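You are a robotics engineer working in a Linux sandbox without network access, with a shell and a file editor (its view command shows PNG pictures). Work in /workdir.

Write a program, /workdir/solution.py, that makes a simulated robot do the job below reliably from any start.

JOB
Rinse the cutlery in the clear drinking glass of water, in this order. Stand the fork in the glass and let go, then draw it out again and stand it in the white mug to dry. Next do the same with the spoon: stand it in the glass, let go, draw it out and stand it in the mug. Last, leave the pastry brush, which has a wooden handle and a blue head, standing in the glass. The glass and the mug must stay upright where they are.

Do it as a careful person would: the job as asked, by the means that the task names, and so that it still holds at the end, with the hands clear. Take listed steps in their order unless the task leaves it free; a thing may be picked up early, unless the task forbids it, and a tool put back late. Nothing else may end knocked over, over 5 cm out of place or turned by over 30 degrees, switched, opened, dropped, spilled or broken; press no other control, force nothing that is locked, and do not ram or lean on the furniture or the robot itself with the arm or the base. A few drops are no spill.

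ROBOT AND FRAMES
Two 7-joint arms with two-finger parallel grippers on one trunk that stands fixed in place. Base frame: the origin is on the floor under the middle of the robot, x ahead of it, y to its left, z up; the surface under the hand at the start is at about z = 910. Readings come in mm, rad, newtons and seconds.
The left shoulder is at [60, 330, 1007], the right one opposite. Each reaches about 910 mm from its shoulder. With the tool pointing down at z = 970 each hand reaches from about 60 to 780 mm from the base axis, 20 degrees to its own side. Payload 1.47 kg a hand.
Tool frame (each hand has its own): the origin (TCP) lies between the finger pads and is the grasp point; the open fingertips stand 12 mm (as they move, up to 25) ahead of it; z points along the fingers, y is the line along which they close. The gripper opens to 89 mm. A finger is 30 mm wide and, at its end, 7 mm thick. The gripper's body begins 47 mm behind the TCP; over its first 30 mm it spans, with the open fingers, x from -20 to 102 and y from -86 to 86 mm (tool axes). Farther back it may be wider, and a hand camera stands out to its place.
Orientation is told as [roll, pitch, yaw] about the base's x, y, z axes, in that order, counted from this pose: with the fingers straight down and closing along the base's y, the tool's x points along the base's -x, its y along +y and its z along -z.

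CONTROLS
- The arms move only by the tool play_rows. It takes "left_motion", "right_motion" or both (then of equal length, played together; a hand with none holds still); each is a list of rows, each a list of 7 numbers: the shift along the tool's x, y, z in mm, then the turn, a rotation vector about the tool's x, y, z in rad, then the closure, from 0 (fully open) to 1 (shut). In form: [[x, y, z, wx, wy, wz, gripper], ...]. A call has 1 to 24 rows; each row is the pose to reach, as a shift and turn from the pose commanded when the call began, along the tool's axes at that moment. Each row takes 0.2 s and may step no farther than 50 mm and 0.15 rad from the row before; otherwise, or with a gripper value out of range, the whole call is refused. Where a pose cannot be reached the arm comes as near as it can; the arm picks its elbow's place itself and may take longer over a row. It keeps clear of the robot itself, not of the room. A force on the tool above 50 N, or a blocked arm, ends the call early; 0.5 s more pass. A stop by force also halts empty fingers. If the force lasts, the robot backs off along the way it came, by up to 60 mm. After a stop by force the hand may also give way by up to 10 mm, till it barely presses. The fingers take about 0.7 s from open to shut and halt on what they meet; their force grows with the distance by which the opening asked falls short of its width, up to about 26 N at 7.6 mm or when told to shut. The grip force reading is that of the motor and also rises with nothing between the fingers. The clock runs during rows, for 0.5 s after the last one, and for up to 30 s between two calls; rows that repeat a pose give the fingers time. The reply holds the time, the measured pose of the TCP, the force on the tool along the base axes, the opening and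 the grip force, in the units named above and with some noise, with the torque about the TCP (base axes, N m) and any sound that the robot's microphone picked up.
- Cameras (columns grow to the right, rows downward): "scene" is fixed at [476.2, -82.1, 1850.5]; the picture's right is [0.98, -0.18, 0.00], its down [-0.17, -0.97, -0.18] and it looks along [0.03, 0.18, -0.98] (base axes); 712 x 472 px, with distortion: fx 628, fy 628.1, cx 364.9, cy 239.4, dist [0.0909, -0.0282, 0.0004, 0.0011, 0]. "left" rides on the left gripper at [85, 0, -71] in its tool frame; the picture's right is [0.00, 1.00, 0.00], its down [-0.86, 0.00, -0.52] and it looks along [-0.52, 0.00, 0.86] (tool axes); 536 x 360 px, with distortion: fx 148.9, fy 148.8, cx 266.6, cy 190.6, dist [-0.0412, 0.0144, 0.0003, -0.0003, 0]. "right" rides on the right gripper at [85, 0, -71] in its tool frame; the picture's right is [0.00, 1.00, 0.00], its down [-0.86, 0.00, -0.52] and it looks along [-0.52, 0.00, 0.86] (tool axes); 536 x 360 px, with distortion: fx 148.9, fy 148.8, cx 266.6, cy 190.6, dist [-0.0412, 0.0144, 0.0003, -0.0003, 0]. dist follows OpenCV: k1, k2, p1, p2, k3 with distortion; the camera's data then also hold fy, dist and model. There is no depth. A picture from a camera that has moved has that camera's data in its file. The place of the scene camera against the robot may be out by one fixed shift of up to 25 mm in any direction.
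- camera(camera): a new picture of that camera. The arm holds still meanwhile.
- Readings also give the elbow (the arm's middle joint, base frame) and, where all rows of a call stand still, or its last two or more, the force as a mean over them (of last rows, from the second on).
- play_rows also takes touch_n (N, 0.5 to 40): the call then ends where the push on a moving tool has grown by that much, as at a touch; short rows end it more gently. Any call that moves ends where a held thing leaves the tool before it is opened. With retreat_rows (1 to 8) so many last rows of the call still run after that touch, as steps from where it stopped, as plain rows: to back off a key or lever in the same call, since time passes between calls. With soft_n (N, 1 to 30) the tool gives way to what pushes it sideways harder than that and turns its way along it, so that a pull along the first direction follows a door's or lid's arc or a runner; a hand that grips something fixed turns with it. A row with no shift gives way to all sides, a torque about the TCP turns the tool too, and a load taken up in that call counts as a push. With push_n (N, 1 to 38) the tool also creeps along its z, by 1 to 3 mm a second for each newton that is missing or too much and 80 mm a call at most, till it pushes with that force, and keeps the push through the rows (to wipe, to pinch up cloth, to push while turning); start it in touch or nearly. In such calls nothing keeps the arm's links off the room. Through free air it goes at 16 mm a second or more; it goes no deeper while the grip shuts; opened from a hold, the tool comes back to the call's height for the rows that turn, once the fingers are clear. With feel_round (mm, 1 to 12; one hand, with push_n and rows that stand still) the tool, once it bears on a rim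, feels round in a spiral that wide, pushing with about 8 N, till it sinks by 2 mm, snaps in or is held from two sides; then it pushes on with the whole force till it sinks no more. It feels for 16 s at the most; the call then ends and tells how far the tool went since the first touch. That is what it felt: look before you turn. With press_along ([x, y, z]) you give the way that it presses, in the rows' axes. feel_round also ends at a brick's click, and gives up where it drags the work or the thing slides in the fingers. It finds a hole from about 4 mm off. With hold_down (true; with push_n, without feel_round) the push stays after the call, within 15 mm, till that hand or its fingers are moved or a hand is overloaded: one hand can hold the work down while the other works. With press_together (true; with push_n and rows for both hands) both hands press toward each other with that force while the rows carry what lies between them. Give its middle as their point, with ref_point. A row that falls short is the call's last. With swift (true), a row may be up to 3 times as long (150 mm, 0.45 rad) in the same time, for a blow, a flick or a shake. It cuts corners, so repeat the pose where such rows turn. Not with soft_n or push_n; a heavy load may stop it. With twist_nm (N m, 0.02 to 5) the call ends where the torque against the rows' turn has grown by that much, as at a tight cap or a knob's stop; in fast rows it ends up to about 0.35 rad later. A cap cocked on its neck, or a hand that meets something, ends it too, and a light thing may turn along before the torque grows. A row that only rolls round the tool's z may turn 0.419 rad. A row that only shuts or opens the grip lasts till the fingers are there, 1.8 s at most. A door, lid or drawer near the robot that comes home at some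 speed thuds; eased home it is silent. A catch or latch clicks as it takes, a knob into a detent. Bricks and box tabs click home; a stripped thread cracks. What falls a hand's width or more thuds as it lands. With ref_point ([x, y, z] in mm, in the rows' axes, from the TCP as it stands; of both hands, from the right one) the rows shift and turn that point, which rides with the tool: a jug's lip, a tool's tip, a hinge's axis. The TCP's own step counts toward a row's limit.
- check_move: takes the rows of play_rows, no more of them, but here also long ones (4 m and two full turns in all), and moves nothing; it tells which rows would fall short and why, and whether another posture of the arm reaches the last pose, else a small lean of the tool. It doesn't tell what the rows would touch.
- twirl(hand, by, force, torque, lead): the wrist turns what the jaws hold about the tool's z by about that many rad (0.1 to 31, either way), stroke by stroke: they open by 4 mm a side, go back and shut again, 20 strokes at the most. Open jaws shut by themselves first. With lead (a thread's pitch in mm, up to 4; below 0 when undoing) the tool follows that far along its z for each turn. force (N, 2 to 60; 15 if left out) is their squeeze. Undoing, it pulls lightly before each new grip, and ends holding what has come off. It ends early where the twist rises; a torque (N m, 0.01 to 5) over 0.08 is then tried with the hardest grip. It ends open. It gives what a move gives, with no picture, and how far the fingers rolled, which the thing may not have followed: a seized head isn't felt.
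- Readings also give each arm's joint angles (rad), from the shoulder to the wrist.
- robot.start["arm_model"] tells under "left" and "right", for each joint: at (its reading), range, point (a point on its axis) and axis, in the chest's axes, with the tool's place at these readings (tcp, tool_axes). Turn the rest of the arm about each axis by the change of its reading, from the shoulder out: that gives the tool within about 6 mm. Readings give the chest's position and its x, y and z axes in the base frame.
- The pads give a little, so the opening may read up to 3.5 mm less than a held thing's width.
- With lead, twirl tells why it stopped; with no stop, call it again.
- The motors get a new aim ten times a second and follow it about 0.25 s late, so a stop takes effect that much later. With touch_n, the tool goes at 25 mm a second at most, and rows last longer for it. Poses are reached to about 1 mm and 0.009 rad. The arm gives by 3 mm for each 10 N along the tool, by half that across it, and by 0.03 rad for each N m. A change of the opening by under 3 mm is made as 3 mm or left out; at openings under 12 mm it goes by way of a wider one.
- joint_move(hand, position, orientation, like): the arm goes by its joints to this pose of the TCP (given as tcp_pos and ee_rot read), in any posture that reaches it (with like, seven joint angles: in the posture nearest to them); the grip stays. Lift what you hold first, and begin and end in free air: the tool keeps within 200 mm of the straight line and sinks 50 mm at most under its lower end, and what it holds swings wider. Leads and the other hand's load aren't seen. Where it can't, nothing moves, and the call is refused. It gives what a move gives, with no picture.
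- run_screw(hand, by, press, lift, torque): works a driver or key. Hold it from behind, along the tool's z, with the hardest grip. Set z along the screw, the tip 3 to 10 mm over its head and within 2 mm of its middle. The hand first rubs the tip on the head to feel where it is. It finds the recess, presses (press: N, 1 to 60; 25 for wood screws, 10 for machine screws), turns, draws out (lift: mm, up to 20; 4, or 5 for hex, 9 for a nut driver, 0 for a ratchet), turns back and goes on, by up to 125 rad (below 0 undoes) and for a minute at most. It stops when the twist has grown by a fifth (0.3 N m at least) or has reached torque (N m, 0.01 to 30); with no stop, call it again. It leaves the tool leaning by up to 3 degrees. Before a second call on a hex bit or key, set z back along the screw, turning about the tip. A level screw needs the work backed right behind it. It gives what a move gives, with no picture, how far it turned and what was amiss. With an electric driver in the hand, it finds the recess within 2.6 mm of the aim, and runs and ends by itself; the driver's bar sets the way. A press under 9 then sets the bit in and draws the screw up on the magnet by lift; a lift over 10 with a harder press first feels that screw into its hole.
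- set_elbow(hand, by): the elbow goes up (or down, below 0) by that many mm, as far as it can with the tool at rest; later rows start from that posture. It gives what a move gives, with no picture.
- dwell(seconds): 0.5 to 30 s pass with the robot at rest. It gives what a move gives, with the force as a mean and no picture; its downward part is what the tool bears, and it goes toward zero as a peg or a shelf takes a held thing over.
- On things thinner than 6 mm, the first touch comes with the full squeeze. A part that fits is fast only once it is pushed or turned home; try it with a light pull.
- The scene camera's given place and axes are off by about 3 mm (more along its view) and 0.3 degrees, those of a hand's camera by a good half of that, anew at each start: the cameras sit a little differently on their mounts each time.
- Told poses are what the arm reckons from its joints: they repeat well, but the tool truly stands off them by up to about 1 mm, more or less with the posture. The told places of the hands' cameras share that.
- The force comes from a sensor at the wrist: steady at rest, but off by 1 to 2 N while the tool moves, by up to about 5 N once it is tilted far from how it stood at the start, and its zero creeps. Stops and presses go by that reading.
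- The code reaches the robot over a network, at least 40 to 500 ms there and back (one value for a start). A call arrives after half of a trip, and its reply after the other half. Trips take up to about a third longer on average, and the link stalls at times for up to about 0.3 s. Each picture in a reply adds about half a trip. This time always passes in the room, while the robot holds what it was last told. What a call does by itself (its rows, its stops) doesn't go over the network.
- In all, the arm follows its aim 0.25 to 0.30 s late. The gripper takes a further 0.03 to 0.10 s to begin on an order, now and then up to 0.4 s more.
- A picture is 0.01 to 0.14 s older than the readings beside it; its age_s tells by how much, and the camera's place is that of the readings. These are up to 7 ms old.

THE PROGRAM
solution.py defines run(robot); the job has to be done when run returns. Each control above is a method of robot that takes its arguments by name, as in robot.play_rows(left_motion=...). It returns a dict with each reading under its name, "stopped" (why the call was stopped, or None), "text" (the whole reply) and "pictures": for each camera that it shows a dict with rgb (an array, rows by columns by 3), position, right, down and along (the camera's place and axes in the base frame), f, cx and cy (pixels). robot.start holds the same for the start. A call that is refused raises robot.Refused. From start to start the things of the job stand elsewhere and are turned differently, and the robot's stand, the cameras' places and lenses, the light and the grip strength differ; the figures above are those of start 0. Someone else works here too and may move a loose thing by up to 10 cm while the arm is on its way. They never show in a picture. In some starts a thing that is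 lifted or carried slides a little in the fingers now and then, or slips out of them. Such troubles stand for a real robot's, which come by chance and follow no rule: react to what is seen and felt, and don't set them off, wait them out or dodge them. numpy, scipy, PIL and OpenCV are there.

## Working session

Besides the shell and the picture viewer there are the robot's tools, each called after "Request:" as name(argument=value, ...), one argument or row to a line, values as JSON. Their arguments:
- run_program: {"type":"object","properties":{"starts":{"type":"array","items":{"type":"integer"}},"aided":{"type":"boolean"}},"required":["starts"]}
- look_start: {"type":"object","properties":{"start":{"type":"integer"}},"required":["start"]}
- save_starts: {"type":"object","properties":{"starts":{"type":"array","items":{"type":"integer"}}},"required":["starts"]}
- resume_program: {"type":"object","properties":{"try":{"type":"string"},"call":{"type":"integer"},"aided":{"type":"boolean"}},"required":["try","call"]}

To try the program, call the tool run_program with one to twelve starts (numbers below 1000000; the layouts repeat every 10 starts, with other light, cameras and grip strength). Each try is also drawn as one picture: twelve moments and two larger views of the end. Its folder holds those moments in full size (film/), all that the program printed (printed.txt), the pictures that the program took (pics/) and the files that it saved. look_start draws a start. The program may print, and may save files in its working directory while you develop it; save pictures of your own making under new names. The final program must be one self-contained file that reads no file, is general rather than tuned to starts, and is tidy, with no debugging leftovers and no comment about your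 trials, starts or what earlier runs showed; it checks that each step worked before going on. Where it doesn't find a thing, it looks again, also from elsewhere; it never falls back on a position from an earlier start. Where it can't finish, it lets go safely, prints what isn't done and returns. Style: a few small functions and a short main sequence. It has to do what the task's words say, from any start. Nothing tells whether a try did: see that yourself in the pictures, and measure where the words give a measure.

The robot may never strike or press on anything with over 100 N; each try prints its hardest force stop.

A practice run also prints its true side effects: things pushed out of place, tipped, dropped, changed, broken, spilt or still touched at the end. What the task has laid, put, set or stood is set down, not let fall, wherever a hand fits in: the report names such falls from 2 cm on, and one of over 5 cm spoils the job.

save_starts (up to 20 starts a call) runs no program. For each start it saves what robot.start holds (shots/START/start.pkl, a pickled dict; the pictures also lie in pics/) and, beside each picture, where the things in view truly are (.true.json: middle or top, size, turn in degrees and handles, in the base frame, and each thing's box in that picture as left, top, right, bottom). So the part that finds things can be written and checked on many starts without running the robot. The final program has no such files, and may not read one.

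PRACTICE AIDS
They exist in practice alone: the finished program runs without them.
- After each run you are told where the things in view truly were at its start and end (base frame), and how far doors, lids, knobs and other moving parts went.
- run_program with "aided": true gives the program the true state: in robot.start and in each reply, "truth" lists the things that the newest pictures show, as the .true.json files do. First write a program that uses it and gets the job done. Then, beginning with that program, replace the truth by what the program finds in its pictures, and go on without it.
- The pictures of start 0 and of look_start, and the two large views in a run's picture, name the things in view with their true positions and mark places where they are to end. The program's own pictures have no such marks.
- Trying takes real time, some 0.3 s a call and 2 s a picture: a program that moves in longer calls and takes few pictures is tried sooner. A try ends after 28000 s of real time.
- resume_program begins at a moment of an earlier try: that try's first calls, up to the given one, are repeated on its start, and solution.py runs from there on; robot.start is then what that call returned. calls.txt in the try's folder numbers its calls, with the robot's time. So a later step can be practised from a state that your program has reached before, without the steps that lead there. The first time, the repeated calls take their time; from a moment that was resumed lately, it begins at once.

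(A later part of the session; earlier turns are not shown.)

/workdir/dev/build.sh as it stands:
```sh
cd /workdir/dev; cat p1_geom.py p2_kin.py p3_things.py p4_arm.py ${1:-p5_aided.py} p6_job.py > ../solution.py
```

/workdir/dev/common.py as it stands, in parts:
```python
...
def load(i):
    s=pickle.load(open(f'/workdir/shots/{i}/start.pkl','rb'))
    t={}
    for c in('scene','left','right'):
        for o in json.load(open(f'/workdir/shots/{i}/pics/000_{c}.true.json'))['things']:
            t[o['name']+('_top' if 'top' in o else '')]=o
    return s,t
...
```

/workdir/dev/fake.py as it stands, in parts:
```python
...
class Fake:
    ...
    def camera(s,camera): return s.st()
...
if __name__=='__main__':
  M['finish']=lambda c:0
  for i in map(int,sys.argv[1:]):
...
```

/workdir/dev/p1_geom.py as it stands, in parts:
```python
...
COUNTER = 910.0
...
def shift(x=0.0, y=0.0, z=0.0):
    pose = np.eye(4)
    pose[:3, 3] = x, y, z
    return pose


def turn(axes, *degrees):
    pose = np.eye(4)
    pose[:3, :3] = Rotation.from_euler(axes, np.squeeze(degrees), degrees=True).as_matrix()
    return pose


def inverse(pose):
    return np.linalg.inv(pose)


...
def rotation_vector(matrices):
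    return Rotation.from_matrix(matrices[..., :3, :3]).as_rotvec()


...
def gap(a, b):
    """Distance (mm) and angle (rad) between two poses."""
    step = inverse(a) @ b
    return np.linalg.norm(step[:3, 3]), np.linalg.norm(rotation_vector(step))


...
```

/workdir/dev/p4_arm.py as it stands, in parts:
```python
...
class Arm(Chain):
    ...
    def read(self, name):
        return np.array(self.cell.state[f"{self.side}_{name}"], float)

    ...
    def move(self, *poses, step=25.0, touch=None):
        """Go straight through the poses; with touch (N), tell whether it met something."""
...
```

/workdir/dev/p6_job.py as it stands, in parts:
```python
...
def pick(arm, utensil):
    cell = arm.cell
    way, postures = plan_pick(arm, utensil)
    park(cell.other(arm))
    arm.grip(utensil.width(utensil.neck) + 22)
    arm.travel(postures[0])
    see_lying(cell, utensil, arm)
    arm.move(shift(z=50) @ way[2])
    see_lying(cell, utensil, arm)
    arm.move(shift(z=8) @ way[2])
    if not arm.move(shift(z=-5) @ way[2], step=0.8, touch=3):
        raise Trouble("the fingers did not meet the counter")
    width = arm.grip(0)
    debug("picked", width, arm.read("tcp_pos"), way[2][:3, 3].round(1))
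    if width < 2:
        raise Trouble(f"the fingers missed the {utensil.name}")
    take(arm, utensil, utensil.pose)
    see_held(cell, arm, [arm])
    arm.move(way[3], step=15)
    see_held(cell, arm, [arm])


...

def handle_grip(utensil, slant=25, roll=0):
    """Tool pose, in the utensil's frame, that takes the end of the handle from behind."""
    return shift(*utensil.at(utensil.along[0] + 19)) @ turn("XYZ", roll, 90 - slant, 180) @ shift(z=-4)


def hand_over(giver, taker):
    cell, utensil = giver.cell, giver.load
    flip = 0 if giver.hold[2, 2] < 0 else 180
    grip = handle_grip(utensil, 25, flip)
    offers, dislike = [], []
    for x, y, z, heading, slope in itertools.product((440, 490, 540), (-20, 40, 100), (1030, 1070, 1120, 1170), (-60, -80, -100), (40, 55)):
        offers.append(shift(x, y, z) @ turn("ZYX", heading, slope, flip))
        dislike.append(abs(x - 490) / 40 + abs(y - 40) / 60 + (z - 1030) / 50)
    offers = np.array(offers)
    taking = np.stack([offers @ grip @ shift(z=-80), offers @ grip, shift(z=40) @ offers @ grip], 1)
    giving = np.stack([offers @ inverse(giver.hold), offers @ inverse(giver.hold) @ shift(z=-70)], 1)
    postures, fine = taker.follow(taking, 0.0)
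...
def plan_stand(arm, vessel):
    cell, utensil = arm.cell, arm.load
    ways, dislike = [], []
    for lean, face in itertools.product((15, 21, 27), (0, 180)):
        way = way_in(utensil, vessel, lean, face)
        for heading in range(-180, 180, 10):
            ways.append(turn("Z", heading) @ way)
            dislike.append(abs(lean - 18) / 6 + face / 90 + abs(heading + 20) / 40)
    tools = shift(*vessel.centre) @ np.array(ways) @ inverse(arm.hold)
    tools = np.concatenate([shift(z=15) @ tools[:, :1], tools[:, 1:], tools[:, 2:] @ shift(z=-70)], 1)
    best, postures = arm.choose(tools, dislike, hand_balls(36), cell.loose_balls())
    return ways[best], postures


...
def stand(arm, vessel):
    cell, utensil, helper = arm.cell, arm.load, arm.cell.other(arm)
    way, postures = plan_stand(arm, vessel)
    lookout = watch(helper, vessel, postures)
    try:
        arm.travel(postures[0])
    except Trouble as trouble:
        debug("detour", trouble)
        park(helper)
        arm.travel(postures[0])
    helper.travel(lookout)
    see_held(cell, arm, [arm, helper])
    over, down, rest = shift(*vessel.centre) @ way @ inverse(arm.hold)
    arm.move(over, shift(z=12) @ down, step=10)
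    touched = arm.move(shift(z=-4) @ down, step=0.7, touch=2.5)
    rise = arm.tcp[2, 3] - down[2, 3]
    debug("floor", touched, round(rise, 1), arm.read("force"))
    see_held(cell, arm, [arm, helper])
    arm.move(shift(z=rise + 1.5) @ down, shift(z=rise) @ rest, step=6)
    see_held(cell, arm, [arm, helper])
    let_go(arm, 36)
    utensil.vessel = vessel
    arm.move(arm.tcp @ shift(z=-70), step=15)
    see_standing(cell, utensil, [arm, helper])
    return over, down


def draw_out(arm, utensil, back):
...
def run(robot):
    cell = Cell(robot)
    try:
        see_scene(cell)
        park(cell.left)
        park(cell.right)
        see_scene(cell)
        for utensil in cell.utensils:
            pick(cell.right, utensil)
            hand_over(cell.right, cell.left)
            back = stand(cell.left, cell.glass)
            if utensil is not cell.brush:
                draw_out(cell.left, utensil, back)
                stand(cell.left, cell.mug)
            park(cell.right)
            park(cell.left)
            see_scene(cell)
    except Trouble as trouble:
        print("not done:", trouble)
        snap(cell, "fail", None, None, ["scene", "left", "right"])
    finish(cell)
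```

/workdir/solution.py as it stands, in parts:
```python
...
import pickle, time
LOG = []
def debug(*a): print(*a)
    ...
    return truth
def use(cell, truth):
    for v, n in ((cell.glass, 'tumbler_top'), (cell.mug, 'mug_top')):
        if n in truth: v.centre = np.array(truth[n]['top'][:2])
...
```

```bash
cd /workdir/dev; python - <<'EOF'
s=open('p6_job.py').read()
s=s.replace("def handle_grip(utensil, slant=25, roll=0):","def handle_grip(utensil, slant=35, roll=0):").replace("handle_grip(utensil, 25, flip)","handle_grip(utensil, 35, flip)")
s=s.replace("abs(heading + 20) / 40)","abs(heading - liked) / 20)")
s=s.replace("    ways, dislike = [], []\n    for lean, face in","    ways, dislike = [], []\n    liked = -20 if vessel is cell.glass else 20 if utensil is cell.fork else -65\n    for lean, face in")
s=s.replace('''    see_lying(cell, utensil, arm)
    arm.move(shift(z=50) @ way[2])
    see_lying(cell, utensil, arm)
''','''    was = utensil.pose
    see_lying(cell, utensil, arm)
    if gap(was, utensil.pose)[0] < 4:
        arm.move(shift(z=50) @ way[2])
        see_lying(cell, utensil, arm)
    if gap(was, utensil.pose)[0] >= 4:
        debug("MOVED", utensil.name)
        arm.move(way[0])
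        return pick(arm, utensil)
''')
s=s.replace('''    see_held(cell, arm, [arm, helper])
    over, down, rest''','''    was = vessel.centre
    see_held(cell, arm, [arm, helper])
    if np.linalg.norm(was - vessel.centre) > 15:
        debug("MOVED", vessel.name)
        return stand(arm, vessel)
    arm.move(arm.tcp @ shift(-35, 0, -15))
    see_held(cell, arm, [arm, helper])
    over, down, rest''')
s=s.replace("    see_held(cell, arm, [arm, helper])\n    let_go","    let_go")
s=s.replace('''            pick(cell.right, utensil)
            hand_over(cell.right, cell.left)
            back = stand(cell.left, cell.glass)
            if utensil is not cell.brush:
                draw_out(cell.left, utensil, back)
                stand(cell.left, cell.mug)
''','''            pick(cell.right, utensil)
            hand_over(cell.right, cell.left)
            back = stand(cell.left, cell.glass)
            if utensil is not cell.brush:
                draw_out(cell.left, utensil, back)
                stand(cell.left, cell.mug)
            cell.left.move(shift(z=60) @ cell.left.tcp)
            see_standing(cell, utensil, [cell.left])
''')
open('p6_job.py','w').write(s)
EOF
cat > p5_aided.py <<'EOF'


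import pickle, time
LOG = []
def debug(*a): print(*a)
def true_pose(o, near):
    c = [shift(*o['centre']) @ turn('ZYX', o['yaw'], s * t, r) @ shift(z=-o['size'][2] / 2) for s in (1, -1) for t, r in ((o['tilt'], 0), (180 - o['tilt'], 180))]
    return min(c, key=lambda p: gap(p, near)[1])
def snap(cell, tag, utensil, pose, cams):
    truth = {}
    for c in cams:
        r = cell.robot.camera(camera=c)
        t = {o['name'] + ('_top' if 'top' in o else ''): o for o in r.get('truth', [])}
        truth.update(t)
        LOG.append((tag, c, r['pictures'][c], dict(state={k: v for k, v in cell.state.items() if k not in ('pictures', 'truth')}, truth=truth, name=utensil and utensil.name, pose=pose, vessels={v.name: v.centre for v in cell.vessels}, holder=[a.side for a in (cell.left, cell.right) if a.load])))
    if utensil and utensil.name in truth:
        o = truth[utensil.name]; d = inverse(pose) @ true_pose(o, pose)
        print('  [%d %.0fs]' % (len(LOG) - 1, cell.state['clock']), tag, utensil.name, o['centre'], o['yaw'], o['tilt'], 'off', d[:3, 3].round(0), np.degrees(rotation_vector(d)).round(0), 'g', truth.get('tumbler_top', {}).get('top'), 'm', truth.get('mug_top', {}).get('top'))
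    return truth
def use(cell, truth):
    for v, n in ((cell.glass, 'tumbler_top'), (cell.mug, 'mug_top')):
        if n in truth: v.centre = np.array(truth[n]['top'][:2])
    for u in cell.utensils:
        if u.name in truth and u.vessel is None and u is not cell.left.load and u is not cell.right.load: u.pose = shift(*truth[u.name]['centre'][:2], COUNTER) @ turn('Z', truth[u.name]['yaw'])
        if u.name in truth and u.vessel is not None: u.pose = true_pose(truth[u.name], u.pose)
    for a in (cell.left, cell.right):
        if a.load and a.load.name in truth:
            p = true_pose(truth[a.load.name], a.tcp @ a.hold); d = gap(p, a.tcp @ a.hold)
            if d[0] > 4 or d[1] > 0.06: print('    SLID', a.side); a.hold = inverse(a.tcp) @ p
def see_scene(cell): use(cell, snap(cell, 'scene', None, None, ['scene']))
def see_lying(cell, utensil, arm): use(cell, snap(cell, 'lying', utensil, utensil.pose, [arm.side]))
def see_held(cell, arm, eyes): use(cell, snap(cell, 'held', arm.load, arm.tcp @ arm.hold, [a.side for a in eyes]))
def see_standing(cell, utensil, eyes): use(cell, snap(cell, 'standing', utensil, utensil.pose, [a.side for a in eyes]))
def finish(cell): pickle.dump(LOG, open('log.pkl', 'wb'))
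EOF
sed -i 's/def use(cell, truth):/def use(cell, truth):\n    if FAKE and cell.glass.centre is not None: return/; s/^LOG = \[\]/LOG = []; FAKE = False/' p5_aided.py
sed -i "s/  M\['finish'\]=lambda c:0/  M['finish']=lambda c:0; M['FAKE']=True/" fake.py
sh build.sh; python fake.py 0 1 2 3 4 5 6 7 8 9 2>&1 | grep -E "==|not done|calls|detour|route .* room (-|[0-9]$)|room [0-9] |route 19|Error" | cut -c1-150
```

```text
== start 0
right route 3 lack 0 room 2
calls 242 cpu 10.0
== start 1
right route 3 lack 0 room -49
detour the left arm's goal is not clear
calls 252 cpu 11.1
== start 2
detour the left arm's goal is not clear
detour the left arm's goal is not clear
calls 246 cpu 12.5
== start 3
detour the left arm's goal is not clear
detour the left arm's goal is not clear
calls 254 cpu 11.3
== start 4
detour the left arm's goal is not clear
detour the left arm's goal is not clear
calls 251 cpu 11.5
== start 5
calls 250 cpu 11.4
== start 6
right route 3 lack 0 room -8
left route 9 lack 2 room 4
right route 3 lack 2 room 4
left route 5 lack 0 room 9
right route 7 lack 2 room 9
calls 248 cpu 13.0
== start 7
detour the left arm's goal is not clear
detour the left arm's goal is not clear
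calls 257 cpu 12.6
== start 8
right route 3 lack 0 room -7
left route 8 lack 3 room 9
right route 3 lack 0 room 9
calls 249 cpu 13.0
== start 9
calls 250 cpu 11.1
```

Request:
run_program(
  starts=[20,21,22,23,24,25,26,27,28,29],
  aided=true,
)

```text
start 20: the program ran to its end; ended at 315 s after 197 calls; force stops 0; side effects: none; picture: runs/006_start20/film.png
truly, at the start (base frame, mm): fork middle [658.0, 54.0, 921.0], turned -171.0 degrees; tumbler top [635.0, 186.0, 922.0], turned -119.0 degrees; mug top [820.0, 17.0, 917.0], turned -78.0 degrees; spoon middle [478.0, 136.0, 919.0], turned -63.0 degrees; pastry brush middle [480.0, -100.0, 916.0], turned -45.0 degrees; dish cloth middle [525.0, -318.0, 914.0], its own corners [[405.0, -213.0, 916.0], [420.0, -438.0, 913.0], [646.0, -419.0, 913.0], [630.0, -205.0, 913.0]], 99% lying open; tumbler middle [635.0, 186.0, 956.0], turned -119.0 degrees; kettle switch middle [683.0, -304.0, 948.0], turned to 0.0 degrees (shut 0.0, open 14.0)
truly, at the end (base frame, mm): fork middle [794.0, 18.0, 999.0], turned 2.0 degrees; tumbler top [635.0, 186.0, 922.0], turned -119.0 degrees; mug top [821.0, 16.0, 917.0], turned -78.0 degrees; spoon middle [805.0, 39.0, 995.0], turned -52.0 degrees; pastry brush middle [556.0, -96.0, 916.0], turned -46.0 degrees; dish cloth middle [525.0, -318.0, 914.0], its own corners [[405.0, -213.0, 916.0], [420.0, -438.0, 913.0], [646.0, -419.0, 913.0], [630.0, -205.0, 913.0]], 99% lying open; top sink unit drawer middle [624.0, -228.0, 787.0], slid to 0.0 (shut 0.0, open 475.0); kettle switch middle [683.0, -304.0, 948.0], turned to 0.0 degrees (shut 0.0, open 14.0); tumbler middle [635.0, 186.0, 956.0], turned -119.0 degrees; second sink unit drawer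 middle [624.0, -228.0, 641.0], slid to 0.0 (shut 0.0, open 475.0); mug middle [825.0, -1.0, 957.0], turned -78.0 degrees; kettle base middle [794.0, -305.0, 921.0], turned -120.0 degrees; kettle middle [778.0, -332.0, 1024.0], turned -120.0 degrees; kettle lid middle [793.0, -308.0, 1125.0], turned to -0.0 degrees (shut 0.0, open 82.0)
truly, parts that move: kettle switch turns from 0 (shut) to 14 (open) degrees: 0 at the start, 0 to 0 on the way, 0 at the end; kettle lid turns from 0 (shut) to 82 (open) degrees: -0 at the start, -0 to -0 on the way, -0 at the end; top sink unit drawer slides from 0 (shut) to 475 (open) mm: 0 at the start, 0 to 0 on the way, 0 at the end; second sink unit drawer slides from 0 (shut) to 475 (open) mm: 0 at the start, 0 to 0 on the way, 0 at the end; tap spout turns from 0 (shut) to 60 (open) degrees: 0 at the start, 0 to 0 on the way, 0 at the end; tap lever turns from 0 (shut) to 40 (open) degrees: 0 at the start, 0 to 0 on the way, 0 at the end
 [820.0, 17.0, 917.0]
  [41 209s] held spoon [587.0, 214.0, 1104.0] -31.0 75 off [-0.  1. -1.] [ 1. -0. -0.] g [635.0, 186.0, 922.0] m [820.0, 17.0, 917.0]
floor True 1.8 [ 0.4 -1.3  2. ]
  [43 218s] held spoon [626.0, 192.0, 1013.0] -31.0 75 off [-0.  1. -0.] [ 1.  0. -0.] g [635.0, 186.0, 922.0] m [820.0, 17.0, 917.0]
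  [45 226s] standing spoon [608.0, 202.0, 994.0] -30.0 51 off [ 6.  0. -4.] [ 0. -6. -0.] g [635.0, 186.0, 922.0] m [820.0, 17.0, 917.0]
regrip 12.2 [ 0.7 -1.2  1.8]
  [47 237s] held spoon [618.0, 196.0, 1122.0] -33.0 74 off [0. 1. 0.] [ 3. -0. -0.] g [635.0, 186.0, 922.0] m [820.0, 17.0, 917.0]
left chose 85 of 216 cost 4.9 room 11 [ 0.14  0.53  0.15  1.1   0.64  0.77 -0.92] [-0.24  0.34  0.51  1.7   1.28  0.5  -1.69]
right chose 16 of 120 cost 5.3 room 56 [ 0.7   0.18 -0.32  1.9  -1.55  0.08  1.66] [ 0.7   0.18 -0.32  1.9  -1.55  0.08  1.66]
left route 3 lack 1 room 14
  [49 257s] held spoon [802.0, 39.0, 1121.0] -50.0 69 off [-0.  0.  1.] [-0.  0. -0.] g [635.0, 186.0, 922.0] m [820.0, 17.0, 917.0]
  [51 259s] held spoon [782.0, 64.0, 1100.0] -50.0 69 off [0. 1. 0.] [-0.  0. -0.] g [635.0, 186.0, 922.0] m None
floor True -2.6 [ 1.  -2.6  1.9]
  [53 270s] held spoon [813.0, 26.0, 1002.0] -50.0 66 off [-0. -0.  4.] [-0. -3.  0.] g [635.0, 186.0, 922.0] m None
    SLID left
  [55 276s] standing spoon [805.0, 39.0, 995.0] -52.0 53 off [-0.  3. -6.] [ 2. -3. -2.] g [635.0, 186.0, 922.0] m None
  [56 279s] standing spoon [805.0, 39.0, 995.0] -52.0 53 off [0. 0. 0.] [-0.  0.  0.] g [635.0, 186.0, 922.0] m None
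right chose 0 of 2 cost 0.0 room 49 [-0.41 -1.12 -0.03  2.27  0.33  1.72 -0.85] [-0.41 -1.12 -0.03  2.27  0.33  1.72 -0.85]
right route 3 lack 2 room 28
left chose 0 of 2 cost 0.0 room 94 [-0.41 -1.12 -0.03  2.27  0.33  1.72 -0.86] [-0.41 -1.12 -0.03  2.27  0.33  1.72 -0.86]
left route 3 lack 0 room 35
right chose 0 of 150 cost 0.0 room 48 [ 0.5  -0.    0.    1.79 -0.    1.35 -1.86] [ 0.5  -0.    0.    1.82 -0.    1.32 -1.86]
left chose 0 of 2 cost 0.0 room 94 [-0.41 -1.12 -0.03  2.27  0.33  1.72 -0.86] [-0.41 -1.12 -0.03  2.27  0.33  1.72 -0.86]
right route 3 lack 0 room 32
  [58 304s] lying pastry brush [480.0, -100.0, 916.0] -45.0 0 off [0. 0. 0.] [0. 0. 0.] g [635.0, 186.0, 922.0] m [821.0, 16.0, 917.0]
  [59 306s] lying pastry brush [480.0, -100.0, 916.0] -45.0 0 off [0. 0. 0.] [0. 0. 0.] g [635.0, 186.0, 922.0] m [821.0, 16.0, 917.0]
picked 0.0 [ 480.4 -100.3  934.4] [ 480. -100.  935.]
not done: the fingers missed the pastry brush

start 21: the program ran to its end; ended at 408 s after 249 calls; force stops 0; side effects: none; picture: runs/006_start21/film.png
truly, at the start (base frame, mm): fork middle [483.0, 56.0, 921.0], turned -94.0 degrees; tumbler top [558.0, 123.0, 922.0], turned -97.0 degrees; mug top [579.0, -134.0, 917.0], turned 18.0 degrees; spoon middle [390.0, 50.0, 919.0], turned -78.0 degrees; pastry brush middle [430.0, -150.0, 916.0], turned -45.0 degrees; mug middle [596.0, -129.0, 957.0], turned 18.0 degrees; dish cloth middle [475.0, -368.0, 914.0], its own corners [[355.0, -263.0, 916.0], [370.0, -488.0, 913.0], [596.0, -469.0, 913.0], [580.0, -255.0, 913.0]], 99% lying open; tumbler middle [558.0, 123.0, 956.0], turned -97.0 degrees; kettle switch middle [633.0, -354.0, 948.0], turned to 0.0 degrees (shut 0.0, open 14.0); top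 sink unit drawer middle [574.0, -278.0, 787.0], slid to 0.0 (shut 0.0, open 475.0); kettle lid middle [743.0, -358.0, 1125.0], turned to -0.0 degrees (shut 0.0, open 82.0)
truly, at the end (base frame, mm): fork middle [555.0, -119.0, 999.0], turned -17.0 degrees; tumbler top [560.0, 121.0, 922.0], turned -97.0 degrees; mug top [579.0, -134.0, 917.0], turned 18.0 degrees; spoon middle [571.0, -109.0, 993.0], turned -71.0 degrees; pastry brush middle [530.0, 139.0, 1010.0], turned -31.0 degrees; dish cloth middle [475.0, -368.0, 914.0], its own corners [[355.0, -263.0, 916.0], [370.0, -488.0, 913.0], [596.0, -469.0, 913.0], [580.0, -255.0, 913.0]], 99% lying open; tumbler middle [560.0, 121.0, 956.0], turned -97.0 degrees
truly, parts that move: kettle switch turns from 0 (shut) to 14 (open) degrees: 0 at the start, 0 to 0 on the way, 0 at the end; top sink unit drawer slides from 0 (shut) to 475 (open) mm: 0 at the start, 0 to 0 on the way, 0 at the end; kettle lid turns from 0 (shut) to 82 (open) degrees: -0 at the start, -0 to -0 on the way, -0 at the end; tap spout turns from 0 (shut) to 60 (open) degrees: 0 at the start, 0 to 0 on the way, 0 at the end; tap lever turns from 0 (shut) to 40 (open) degrees: 0 at the start, 0 to 0 on the way, 0 at the end
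 -1.12 -0.03  2.27  0.33  1.72 -0.85]
right route 3 lack 0 room 30
  [58 314s] lying pastry brush [430.0, -150.0, 916.0] -45.0 0 off [0. 0. 0.] [0. 0. 0.] g [559.0, 122.0, 922.0] m [579.0, -134.0, 917.0]
  [59 316s] lying pastry brush [430.0, -150.0, 916.0] -45.0 0 off [0. 0. 0.] [0. 0. 0.] g [559.0, 122.0, 922.0] m [579.0, -134.0, 917.0]
picked 21.2 [ 427.8 -147.7  937.6] [ 427.9 -147.9  937.2]
  [60 323s] held pastry brush [430.0, -150.0, 916.0] -45.0 0 off [ 0. -0.  0.] [-0. -0.  0.] g [559.0, 122.0, 922.0] m [579.0, -134.0, 917.0]
  [61 326s] held pastry brush [430.0, -150.0, 1024.0] -45.0 0 off [-0.  0.  0.] [0. 0. 0.] g [559.0, 122.0, 922.0] m [579.0, -134.0, 917.0]
right chose 100 of 216 cost 0.0 room 35 [ 0.53 -0.01  0.04  1.95  0.5   0.89 -1.08] [ 0.5  -0.1  -0.    1.88  0.47  1.06 -1.07]
right route 3 lack 0 room 31
  [63 338s] held pastry brush [490.0, 36.0, 1035.0] -99.0 40 off [0. 0. 1.] [-1.  0.  0.] g [559.0, 122.0, 922.0] m [579.0, -134.0, 917.0]
handed 17.3 [ 0.5 -0.2  0.7] [ 0.9 -0.1 -0.5]
  [65 347s] held pastry brush [490.0, 37.0, 1034.0] -99.0 40 off [-0.  0. -1.] [-1.  0.  1.] g [559.0, 122.0, 922.0] m [579.0, -134.0, 917.0]
left chose 15 of 216 cost 1.8 room 61 [-0.16 -0.54  0.39  2.17  0.65  0.69 -0.61] [ 0.76 -0.89 -0.14  2.74  1.83 -0.18 -1.89]
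right chose 37 of 120 cost 3.9 room 41 [ 1.28 -0.17 -0.58  2.61 -0.06 -0.4  -0.06] [ 1.28 -0.17 -0.58  2.61 -0.06 -0.4  -0.06]
left route 3 lack 0 room 16
right route 3 lack 0 room 34
  [67 365s] held pastry brush [538.0, 134.0, 1131.0] -30.0 75 off [ 0.  0. -1.] [ 0. -0. -0.] g [559.0, 122.0, 922.0] m [579.0, -134.0, 917.0]
  [69 367s] held pastry brush [509.0, 150.0, 1115.0] -30.0 75 off [-1. -0. -0.] [ 0. -0. -0.] g [559.0, 122.0, 922.0] m [579.0, -134.0, 917.0]
floor True 1.0 [ 1.  -0.5  1.2]
  [71 377s] held pastry brush [549.0, 127.0, 1023.0] -30.0 75 off [-1. -1. -0.] [-0.  0. -0.] g [559.0, 122.0, 922.0] m [579.0, -134.0, 917.0]
  [73 385s] standing pastry brush [530.0, 139.0, 1010.0] -31.0 56 off [0. 1. 1.] [ 1.  1. -0.] g [560.0, 121.0, 922.0] m [579.0, -134.0, 917.0]
  [74 387s] standing pastry brush [530.0, 139.0, 1010.0] -31.0 56 off [0. 0. 0.] [ 0. -0. -0.] g [560.0, 121.0, 922.0] m [579.0, -134.0, 917.0]
right chose 0 of 2 cost 0.0 room 49 [-0.41 -1.12 -0.03  2.27  0.33  1.72 -0.85] [-0.41 -1.12 -0.03  2.27  0.33  1.72 -0.85]
right route 3 lack 0 room 34
left chose 0 of 2 cost 0.0 room 94 [-0.41 -1.12 -0.03  2.27  0.33  1.72 -0.85] [-0.41 -1.12 -0.03  2.27  0.33  1.72 -0.85]

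start 22: the program ran to its end; ended at 338 s after 251 calls; force stops 0; side effects: none; picture: runs/006_start22/film.png
truly, at the start (base frame, mm): fork middle [514.0, 184.0, 921.0], turned 55.0 degrees; tumbler top [672.0, 132.0, 922.0], turned -114.0 degrees; mug top [619.0, -39.0, 917.0], turned 116.0 degrees; spoon middle [400.0, 140.0, 919.0], turned -90.0 degrees; pastry brush middle [413.0, -59.0, 916.0], turned 11.0 degrees; dish cloth middle [475.0, -268.0, 914.0], its own corners [[355.0, -163.0, 916.0], [370.0, -388.0, 913.0], [596.0, -369.0, 913.0], [580.0, -155.0, 913.0]], 99% lying open; mug middle [611.0, -23.0, 957.0], turned 116.0 degrees; kettle switch middle [633.0, -254.0, 948.0], turned to 0.0 degrees (shut 0.0, open 14.0); kettle lid middle [743.0, -258.0, 1125.0], turned to -0.0 degrees (shut 0.0, open 82.0); kettle middle [728.0, -282.0, 1024.0], turned -120.0 degrees; top sink unit drawer middle [574.0, -178.0, 787.0], slid to 0.0 (shut 0.0, open 475.0); tumbler middle [672.0, 132.0, 956.0], turned -114.0 degrees
truly, at the end (base frame, mm): fork middle [591.0, -33.0, 1000.0], turned 4.0 degrees; spoon middle [611.0, -14.0, 993.0], turned -70.0 degrees; pastry brush middle [639.0, 144.0, 1010.0], turned -20.0 degrees; tumbler middle [673.0, 132.0, 956.0], turned -113.0 degrees; mug middle [611.0, -23.0, 957.0], turned 116.0 degrees; kettle lid middle [743.0, -258.0, 1125.0], turned to -0.0 degrees (shut 0.0, open 82.0); kettle switch middle [633.0, -254.0, 948.0], turned to 0.0 degrees (shut 0.0, open 14.0); dish cloth middle [475.0, -268.0, 914.0], its own corners [[355.0, -163.0, 916.0], [370.0, -388.0, 913.0], [596.0, -369.0, 913.0], [580.0, -155.0, 913.0]], 99% lying open; kettle middle [728.0, -282.0, 1024.0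], turned -120.0 degrees
truly, parts that move: kettle switch turns from 0 (shut) to 14 (open) degrees: 0 at the start, 0 to 0 on the way, 0 at the end; kettle lid turns from 0 (shut) to 82 (open) degrees: -0 at the start, -0 to -0 on the way, -0 at the end; top sink unit drawer slides from 0 (shut) to 475 (open) mm: 0 at the start, 0 to 0 on the way, 0 at the end; second sink unit drawer slides from 0 (shut) to 475 (open) mm: 0 at the start, 0 to 0 on the way, 0 at the end; tap spout turns from 0 (shut) to 60 (open) degrees: 0 at the start, 0 to 0 on the way, 0 at the end; tap lever turns from 0 (shut) to 40 (open) degrees: 0 at the start, 0 to 0 on the way, 0 at the end
    1.95  0.    1.31 -2.68]
left chose 0 of 2 cost 0.0 room 94 [-0.41 -1.12 -0.03  2.27  0.33  1.72 -0.85] [-0.41 -1.12 -0.03  2.27  0.33  1.72 -0.85]
right route 3 lack 0 room 43
  [60 274s] lying pastry brush [413.0, -59.0, 916.0] 11.0 0 off [0. 0. 0.] [0. 0. 0.] g [672.0, 132.0, 922.0] m [619.0, -39.0, 917.0]
  [61 276s] lying pastry brush [413.0, -59.0, 916.0] 11.0 0 off [0. 0. 0.] [0. 0. 0.] g [672.0, 132.0, 922.0] m [619.0, -39.0, 917.0]
picked 21.2 [413.4 -59.1 935.1] [413. -59. 935.]
  [62 283s] held pastry brush [413.0, -59.0, 916.0] 11.0 0 off [0. 0. 1.] [-0.  0. -0.] g [672.0, 132.0, 922.0] m None
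  [63 285s] held pastry brush [412.0, -59.0, 1024.0] 11.0 0 off [-0.  0. -0.] [-0.  0.  0.] g [672.0, 132.0, 922.0] m None
right chose 106 of 216 cost 0.8 room 33 [ 0.5  -0.08  0.03  1.99  0.7   0.86 -1.23] [ 0.45 -0.18 -0.02  1.95  0.65  1.04 -1.21]
right route 3 lack 0 room 28
  [65 297s] held pastry brush [490.0, 37.0, 1075.0] -100.0 40 off [-1. -0. -0.] [ 0.  0. -0.] g [672.0, 132.0, 922.0] m None
handed 17.2 [-0.6  0.1  0.3] [ 0.2  0.2 -0.6]
  [67 304s] held pastry brush [490.0, 37.0, 1075.0] -100.0 40 off [-1. -0. -0.] [ 0.  0. -0.] g [672.0, 132.0, 922.0] m None
left chose 88 of 216 cost 0.5 room 46 [ 0.32 -0.25 -0.01  2.09  0.11  0.33 -0.12] [ 0.89 -0.47 -0.4   2.71  0.55 -0.44 -0.61]
right chose 53 of 120 cost 5.8 room 23 [ 0.4   0.03  0.05  1.93  0.88  0.59 -1.2 ] [ 0.4   0.03  0.05  1.93  0.88  0.59 -1.2 ]
left route 3 lack 1 room 15
  [69 315s] held pastry brush [642.0, 143.0, 1127.0] -21.0 69 off [ 1.  0. -0.] [ 1. -0. -0.] g [672.0, 132.0, 922.0] m [619.0, -39.0, 917.0]
  [71 316s] held pastry brush [612.0, 154.0, 1107.0] -21.0 69 off [ 0.  1. -0.] [ 1. -0. -0.] g [672.0, 132.0, 922.0] m [619.0, -39.0, 917.0]
floor True 1.9 [ 0.3 -0.1  0.9]
  [73 325s] held pastry brush [654.0, 140.0, 1020.0] -20.0 69 off [ 0.  1. -0.] [ 0.  0. -0.] g [672.0, 132.0, 922.0] m [619.0, -39.0, 917.0]
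  [75 331s] standing pastry brush [639.0, 144.0, 1010.0] -20.0 55 off [ 1.  0. -0.] [-0. -0. -0.] g [673.0, 132.0, 922.0] m [619.0, -39.0, 917.0]
  [76 332s] standing pastry brush [639.0, 144.0, 1010.0] -20.0 55 off [0. 0. 0.] [-0.  0.  0.] g [673.0, 132.0, 922.0] m [619.0, -39.0, 917.0]
right chose 0 of 2 cost 0.0 room 49 [-0.41 -1.12 -0.03  2.27  0.33  1.72 -0.86] [-0.41 -1.12 -0.03  2.27  0.33  1.72 -0.86]
right route 3 lack 0 room 23
not done: stopped (right hand): the arm was blocked (forearm on something outside); the commanded pose is now the measured one

start 23: the program ran to its end; ended at 336 s after 250 calls; force stops 0; side effects: none; picture: runs/006_start23/film.png
truly, at the start (base frame, mm): fork middle [527.0, 226.0, 922.0], turned -140.0 degrees; tumbler top [862.0, 98.0, 922.0], turned 116.0 degrees; spoon middle [390.0, 245.0, 919.0], turned -78.0 degrees; pastry brush middle [400.0, -72.0, 916.0], turned 30.0 degrees; mug middle [600.0, -39.0, 957.0], turned -55.0 degrees; dish cloth middle [475.0, -268.0, 914.0], its own corners [[355.0, -163.0, 916.0], [370.0, -388.0, 913.0], [596.0, -369.0, 913.0], [580.0, -155.0, 913.0]], 99% lying open; kettle switch middle [633.0, -254.0, 948.0], turned to 0.0 degrees (shut 0.0, open 14.0); kettle lid middle [743.0, -258.0, 1125.0], turned to -0.0 degrees (shut 0.0, open 82.0); kettle middle [728.0, -282.0, 1024.0], turned -120.0 degrees
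truly, at the end (base frame, mm): fork middle [562.0, -19.0, 1001.0], turned 5.0 degrees; spoon middle [582.0, 1.0, 993.0], turned -70.0 degrees; pastry brush middle [833.0, 112.0, 1012.0], turned -21.0 degrees; dish cloth middle [475.0, -268.0, 914.0], its own corners [[355.0, -163.0, 916.0], [370.0, -388.0, 913.0], [596.0, -369.0, 913.0], [580.0, -155.0, 913.0]], 99% lying open
truly, parts that move: kettle switch turns from 0 (shut) to 14 (open) degrees: 0 at the start, 0 to 0 on the way, 0 at the end; kettle lid turns from 0 (shut) to 82 (open) degrees: -0 at the start, -0 to -0 on the way, -0 at the end; top sink unit drawer slides from 0 (shut) to 475 (open) mm: 0 at the start, 0 to 0 on the way, 0 at the end; tap lever turns from 0 (shut) to 40 (open) degrees: 0 at the start, 0 to 0 on the way, 0 at the end; tap spout turns from 0 (shut) to 60 (open) degrees: 0 at the start, 0 to 0 on the way, 0 at the end
.33  1.72 -0.85]
right chose 7 of 150 cost 1.8 room 22 [ 0.12 -0.43  0.45  2.21  0.2   1.16 -0.03] [ 0.1  -0.37  0.48  2.18  0.18  1.12 -0.02]
left chose 0 of 2 cost 0.0 room 94 [-0.41 -1.12 -0.03  2.27  0.33  1.72 -0.85] [-0.41 -1.12 -0.03  2.27  0.33  1.72 -0.85]
  [58 263s] lying pastry brush [400.0, -72.0, 916.0] 30.0 0 off [0. 0. 0.] [0. 0. 0.] g [862.0, 98.0, 922.0] m None
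  [59 265s] lying pastry brush [400.0, -72.0, 916.0] 30.0 0 off [0. 0. 0.] [0. 0. 0.] g [862.0, 98.0, 922.0] m None
picked 20.4 [398.5 -73.1 939. ] [397.4 -73.5 937.2]
  [60 271s] held pastry brush [401.0, -72.0, 916.0] 30.0 3 off [ 1. -0.  1.] [-0. -3.  0.] g [862.0, 98.0, 922.0] m None
  [61 274s] held pastry brush [399.0, -72.0, 1018.0] 28.0 18 off [-1. -0. -2.] [ 0. 17. -2.] g [862.0, 98.0, 922.0] m [590.0, -24.0, 917.0]
    SLID right
right chose 26 of 216 cost 1.2 room 33 [0.66 0.06 0.02 1.75 0.19 1.23 1.99] [0.64 0.05 0.   1.56 0.19 1.43 1.99]
right route 3 lack 0 room 31
  [63 284s] held pastry brush [440.0, 37.0, 1034.0] -80.0 28 off [ 1. -1. -0.] [  0. -12.  -0.] g [862.0, 98.0, 922.0] m [590.0, -24.0, 917.0]
    SLID right
handed 17.6 [ 0.2 -0.3  0.1] [-0.5  0.  -0.6]
  [65 291s] held pastry brush [439.0, 37.0, 1034.0] -80.0 30 off [-0. -1.  0.] [ 0.  2. -0.] g [862.0, 98.0, 922.0] m [590.0, -24.0, 917.0]
left chose 160 of 216 cost 1.5 room 38 [ 0.22  0.34  0.07  1.49  0.2   0.23 -0.24] [-0.41  0.29  0.75  2.07  0.11 -0.37 -0.29]
right chose 31 of 120 cost 7.4 room 50 [ 0.27  0.2   0.27  1.97  0.34 -0.11 -0.37] [ 0.27  0.2   0.27  1.97  0.34 -0.11 -0.37]
left route 3 lack 2 room 15
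right route 3 lack 0 room 32
  [67 306s] held pastry brush [824.0, 111.0, 1123.0] -20.0 60 off [ 1. -0. -0.] [-0. -3.  0.] g [862.0, 98.0, 922.0] m None
  [69 307s] held pastry brush [795.0, 121.0, 1100.0] -20.0 59 off [-0. -1. -0.] [ 0. -4.  0.] g None m None
    SLID left
floor True 3.7 [ 0.1 -0.2  0. ]
  [71 316s] held pastry brush [838.0, 107.0, 1017.0] -20.0 63 off [1. 0. 0.] [-0.  0.  0.] g None m None
  [73 322s] standing pastry brush [833.0, 112.0, 1012.0] -21.0 54 off [5. 4. 2.] [ 1. -2. -1.] g None m None
  [74 324s] standing pastry brush [833.0, 112.0, 1012.0] -21.0 54 off [0. 0. 0.] [-0. -0.  0.] g None m None
right chose 0 of 2 cost 0.0 room 49 [-0.41 -1.12 -0.03  2.27  0.33  1.72 -0.86] [-0.41 -1.12 -0.03  2.27  0.33  1.72 -0.86]
right route 3 lack 0 room 45
left chose 0 of 2 cost 0.0 room 94 [-0.41 -1.12 -0.03  2.27  0.33  1.72 -0.85] [-0.41 -1.12 -0.03  2.27  0.33  1.72 -0.85]

start 24: the program ran to its end; ended at 411 s after 252 calls; force stops 0; side effects: none; picture: runs/006_start24/film.png
truly, at the start (base frame, mm): fork middle [447.0, 174.0, 921.0], turned 64.0 degrees; tumbler top [683.0, 142.0, 922.0], turned -24.0 degrees; mug top [578.0, -37.0, 917.0], turned 63.0 degrees; spoon middle [300.0, 155.0, 919.0], turned 89.0 degrees; pastry brush middle [365.0, -63.0, 916.0], turned -33.0 degrees; mug middle [586.0, -21.0, 957.0], turned 63.0 degrees; dish cloth middle [425.0, -268.0, 914.0], its own corners [[305.0, -163.0, 916.0], [320.0, -388.0, 913.0], [546.0, -369.0, 913.0], [530.0, -155.0, 913.0]], 99% lying open; kettle switch middle [583.0, -254.0, 948.0], turned to 0.0 degrees (shut 0.0, open 14.0); kettle lid middle [693.0, -258.0, 1125.0], turned to -0.0 degrees (shut 0.0, open 82.0); kettle middle [678.0, -282.0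, 1024.0], turned -120.0 degrees; top sink unit drawer middle [524.0, -178.0, 787.0], slid to 0.0 (shut 0.0, open 475.0); tumbler middle [683.0, 142.0, 956.0], turned -24.0 degrees; kettle base middle [694.0, -255.0, 921.0], turned -120.0 degrees
truly, at the end (base frame, mm): fork middle [550.0, -31.0, 1000.0], turned 3.0 degrees; mug top [578.0, -37.0, 917.0], turned 63.0 degrees; spoon middle [570.0, -12.0, 993.0], turned -70.0 degrees; pastry brush middle [653.0, 159.0, 1010.0], turned -30.0 degrees; dish cloth middle [425.0, -268.0, 914.0], its own corners [[305.0, -163.0, 916.0], [320.0, -388.0, 913.0], [546.0, -369.0, 913.0], [530.0, -155.0, 913.0]], 99% lying open; kettle switch middle [583.0, -254.0, 948.0], turned to 0.0 degrees (shut 0.0, open 14.0)
truly, parts that move: kettle switch turns from 0 (shut) to 14 (open) degrees: 0 at the start, 0 to 0 on the way, 0 at the end; kettle lid turns from 0 (shut) to 82 (open) degrees: -0 at the start, -0 to -0 on the way, -0 at the end; top sink unit drawer slides from 0 (shut) to 475 (open) mm: 0 at the start, 0 to 0 on the way, 0 at the end; second sink unit drawer slides from 0 (shut) to 475 (open) mm: 0 at the start, 0 to 0 on the way, 0 at the end; tap spout turns from 0 (shut) to 60 (open) degrees: 0 at the start, 0 to 0 on the way, 0 at the end; tap lever turns from 0 (shut) to 40 (open) degrees: 0 at the start, 0 to 0 on the way, 0 at the end
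85]
left chose 0 of 2 cost 0.0 room 94 [-0.41 -1.12 -0.03  2.27  0.33  1.72 -0.85] [-0.41 -1.12 -0.03  2.27  0.33  1.72 -0.85]
right route 3 lack 0 room 38
  [58 331s] lying pastry brush [365.0, -63.0, 916.0] -33.0 0 off [0. 0. 0.] [0. 0. 0.] g [683.0, 142.0, 922.0] m [578.0, -37.0, 917.0]
  [59 333s] lying pastry brush [365.0, -63.0, 916.0] -33.0 0 off [0. 0. 0.] [0. 0. 0.] g [683.0, 142.0, 922.0] m [578.0, -37.0, 917.0]
picked 21.1 [365.5 -63.  935.8] [365. -63. 935.]
  [60 340s] held pastry brush [365.0, -63.0, 916.0] -33.0 0 off [ 0. -0.  0.] [0. 0. 0.] g [683.0, 142.0, 922.0] m [578.0, -37.0, 917.0]
  [61 343s] held pastry brush [364.0, -63.0, 1023.0] -33.0 0 off [-0. -0. -0.] [-0. -0.  0.] g [683.0, 142.0, 922.0] m [578.0, -37.0, 917.0]
right chose 52 of 216 cost 2.2 room 40 [ 0.71 -0.08  0.01  2.11  0.72  0.65 -1.15] [ 0.67 -0.22 -0.03  2.11  0.64  0.82 -1.1 ]
right route 3 lack 0 room 34
  [63 355s] held pastry brush [439.0, 96.0, 1034.0] -99.0 40 off [ 0. -0.  0.] [-1.  0.  1.] g [683.0, 142.0, 922.0] m [578.0, -37.0, 917.0]
handed 17.3 [-1.8 -0.4 -0.7] [-0.5  0.3  0. ]
  [65 363s] held pastry brush [439.0, 96.0, 1034.0] -100.0 40 off [0. 0. 0.] [ 0.  0. -0.] g [683.0, 142.0, 922.0] m [578.0, -37.0, 917.0]
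left chose 87 of 216 cost 1.0 room 46 [ 0.26 -0.2  -0.03  2.    0.58  0.44 -0.7 ] [ 0.48 -0.42 -0.21  2.43  1.88  0.2  -2.05]
right chose 53 of 120 cost 5.2 room 29 [ 0.39  0.08  0.08  1.87  0.86  0.58 -1.18] [ 0.39  0.08  0.08  1.87  0.86  0.58 -1.18]
left route 3 lack 0 room 15
right route 3 lack 0 room 29
  [67 379s] held pastry brush [655.0, 158.0, 1128.0] -30.0 69 off [ 0. -0. -0.] [-0. -0. -0.] g [683.0, 142.0, 922.0] m [578.0, -37.0, 917.0]
  [69 381s] held pastry brush [627.0, 174.0, 1107.0] -30.0 69 off [ 1. -0. -1.] [-0. -0. -0.] g None m [578.0, -37.0, 917.0]
floor True 2.0 [ 0.4 -0.1  0.7]
  [71 390s] held pastry brush [666.0, 152.0, 1020.0] -30.0 69 off [ 0.  0. -0.] [-0. -0. -0.] g None m [578.0, -37.0, 917.0]
  [73 397s] standing pastry brush [653.0, 159.0, 1010.0] -30.0 55 off [ 0. -1.  0.] [ 0. -0.  0.] g None m [578.0, -37.0, 917.0]
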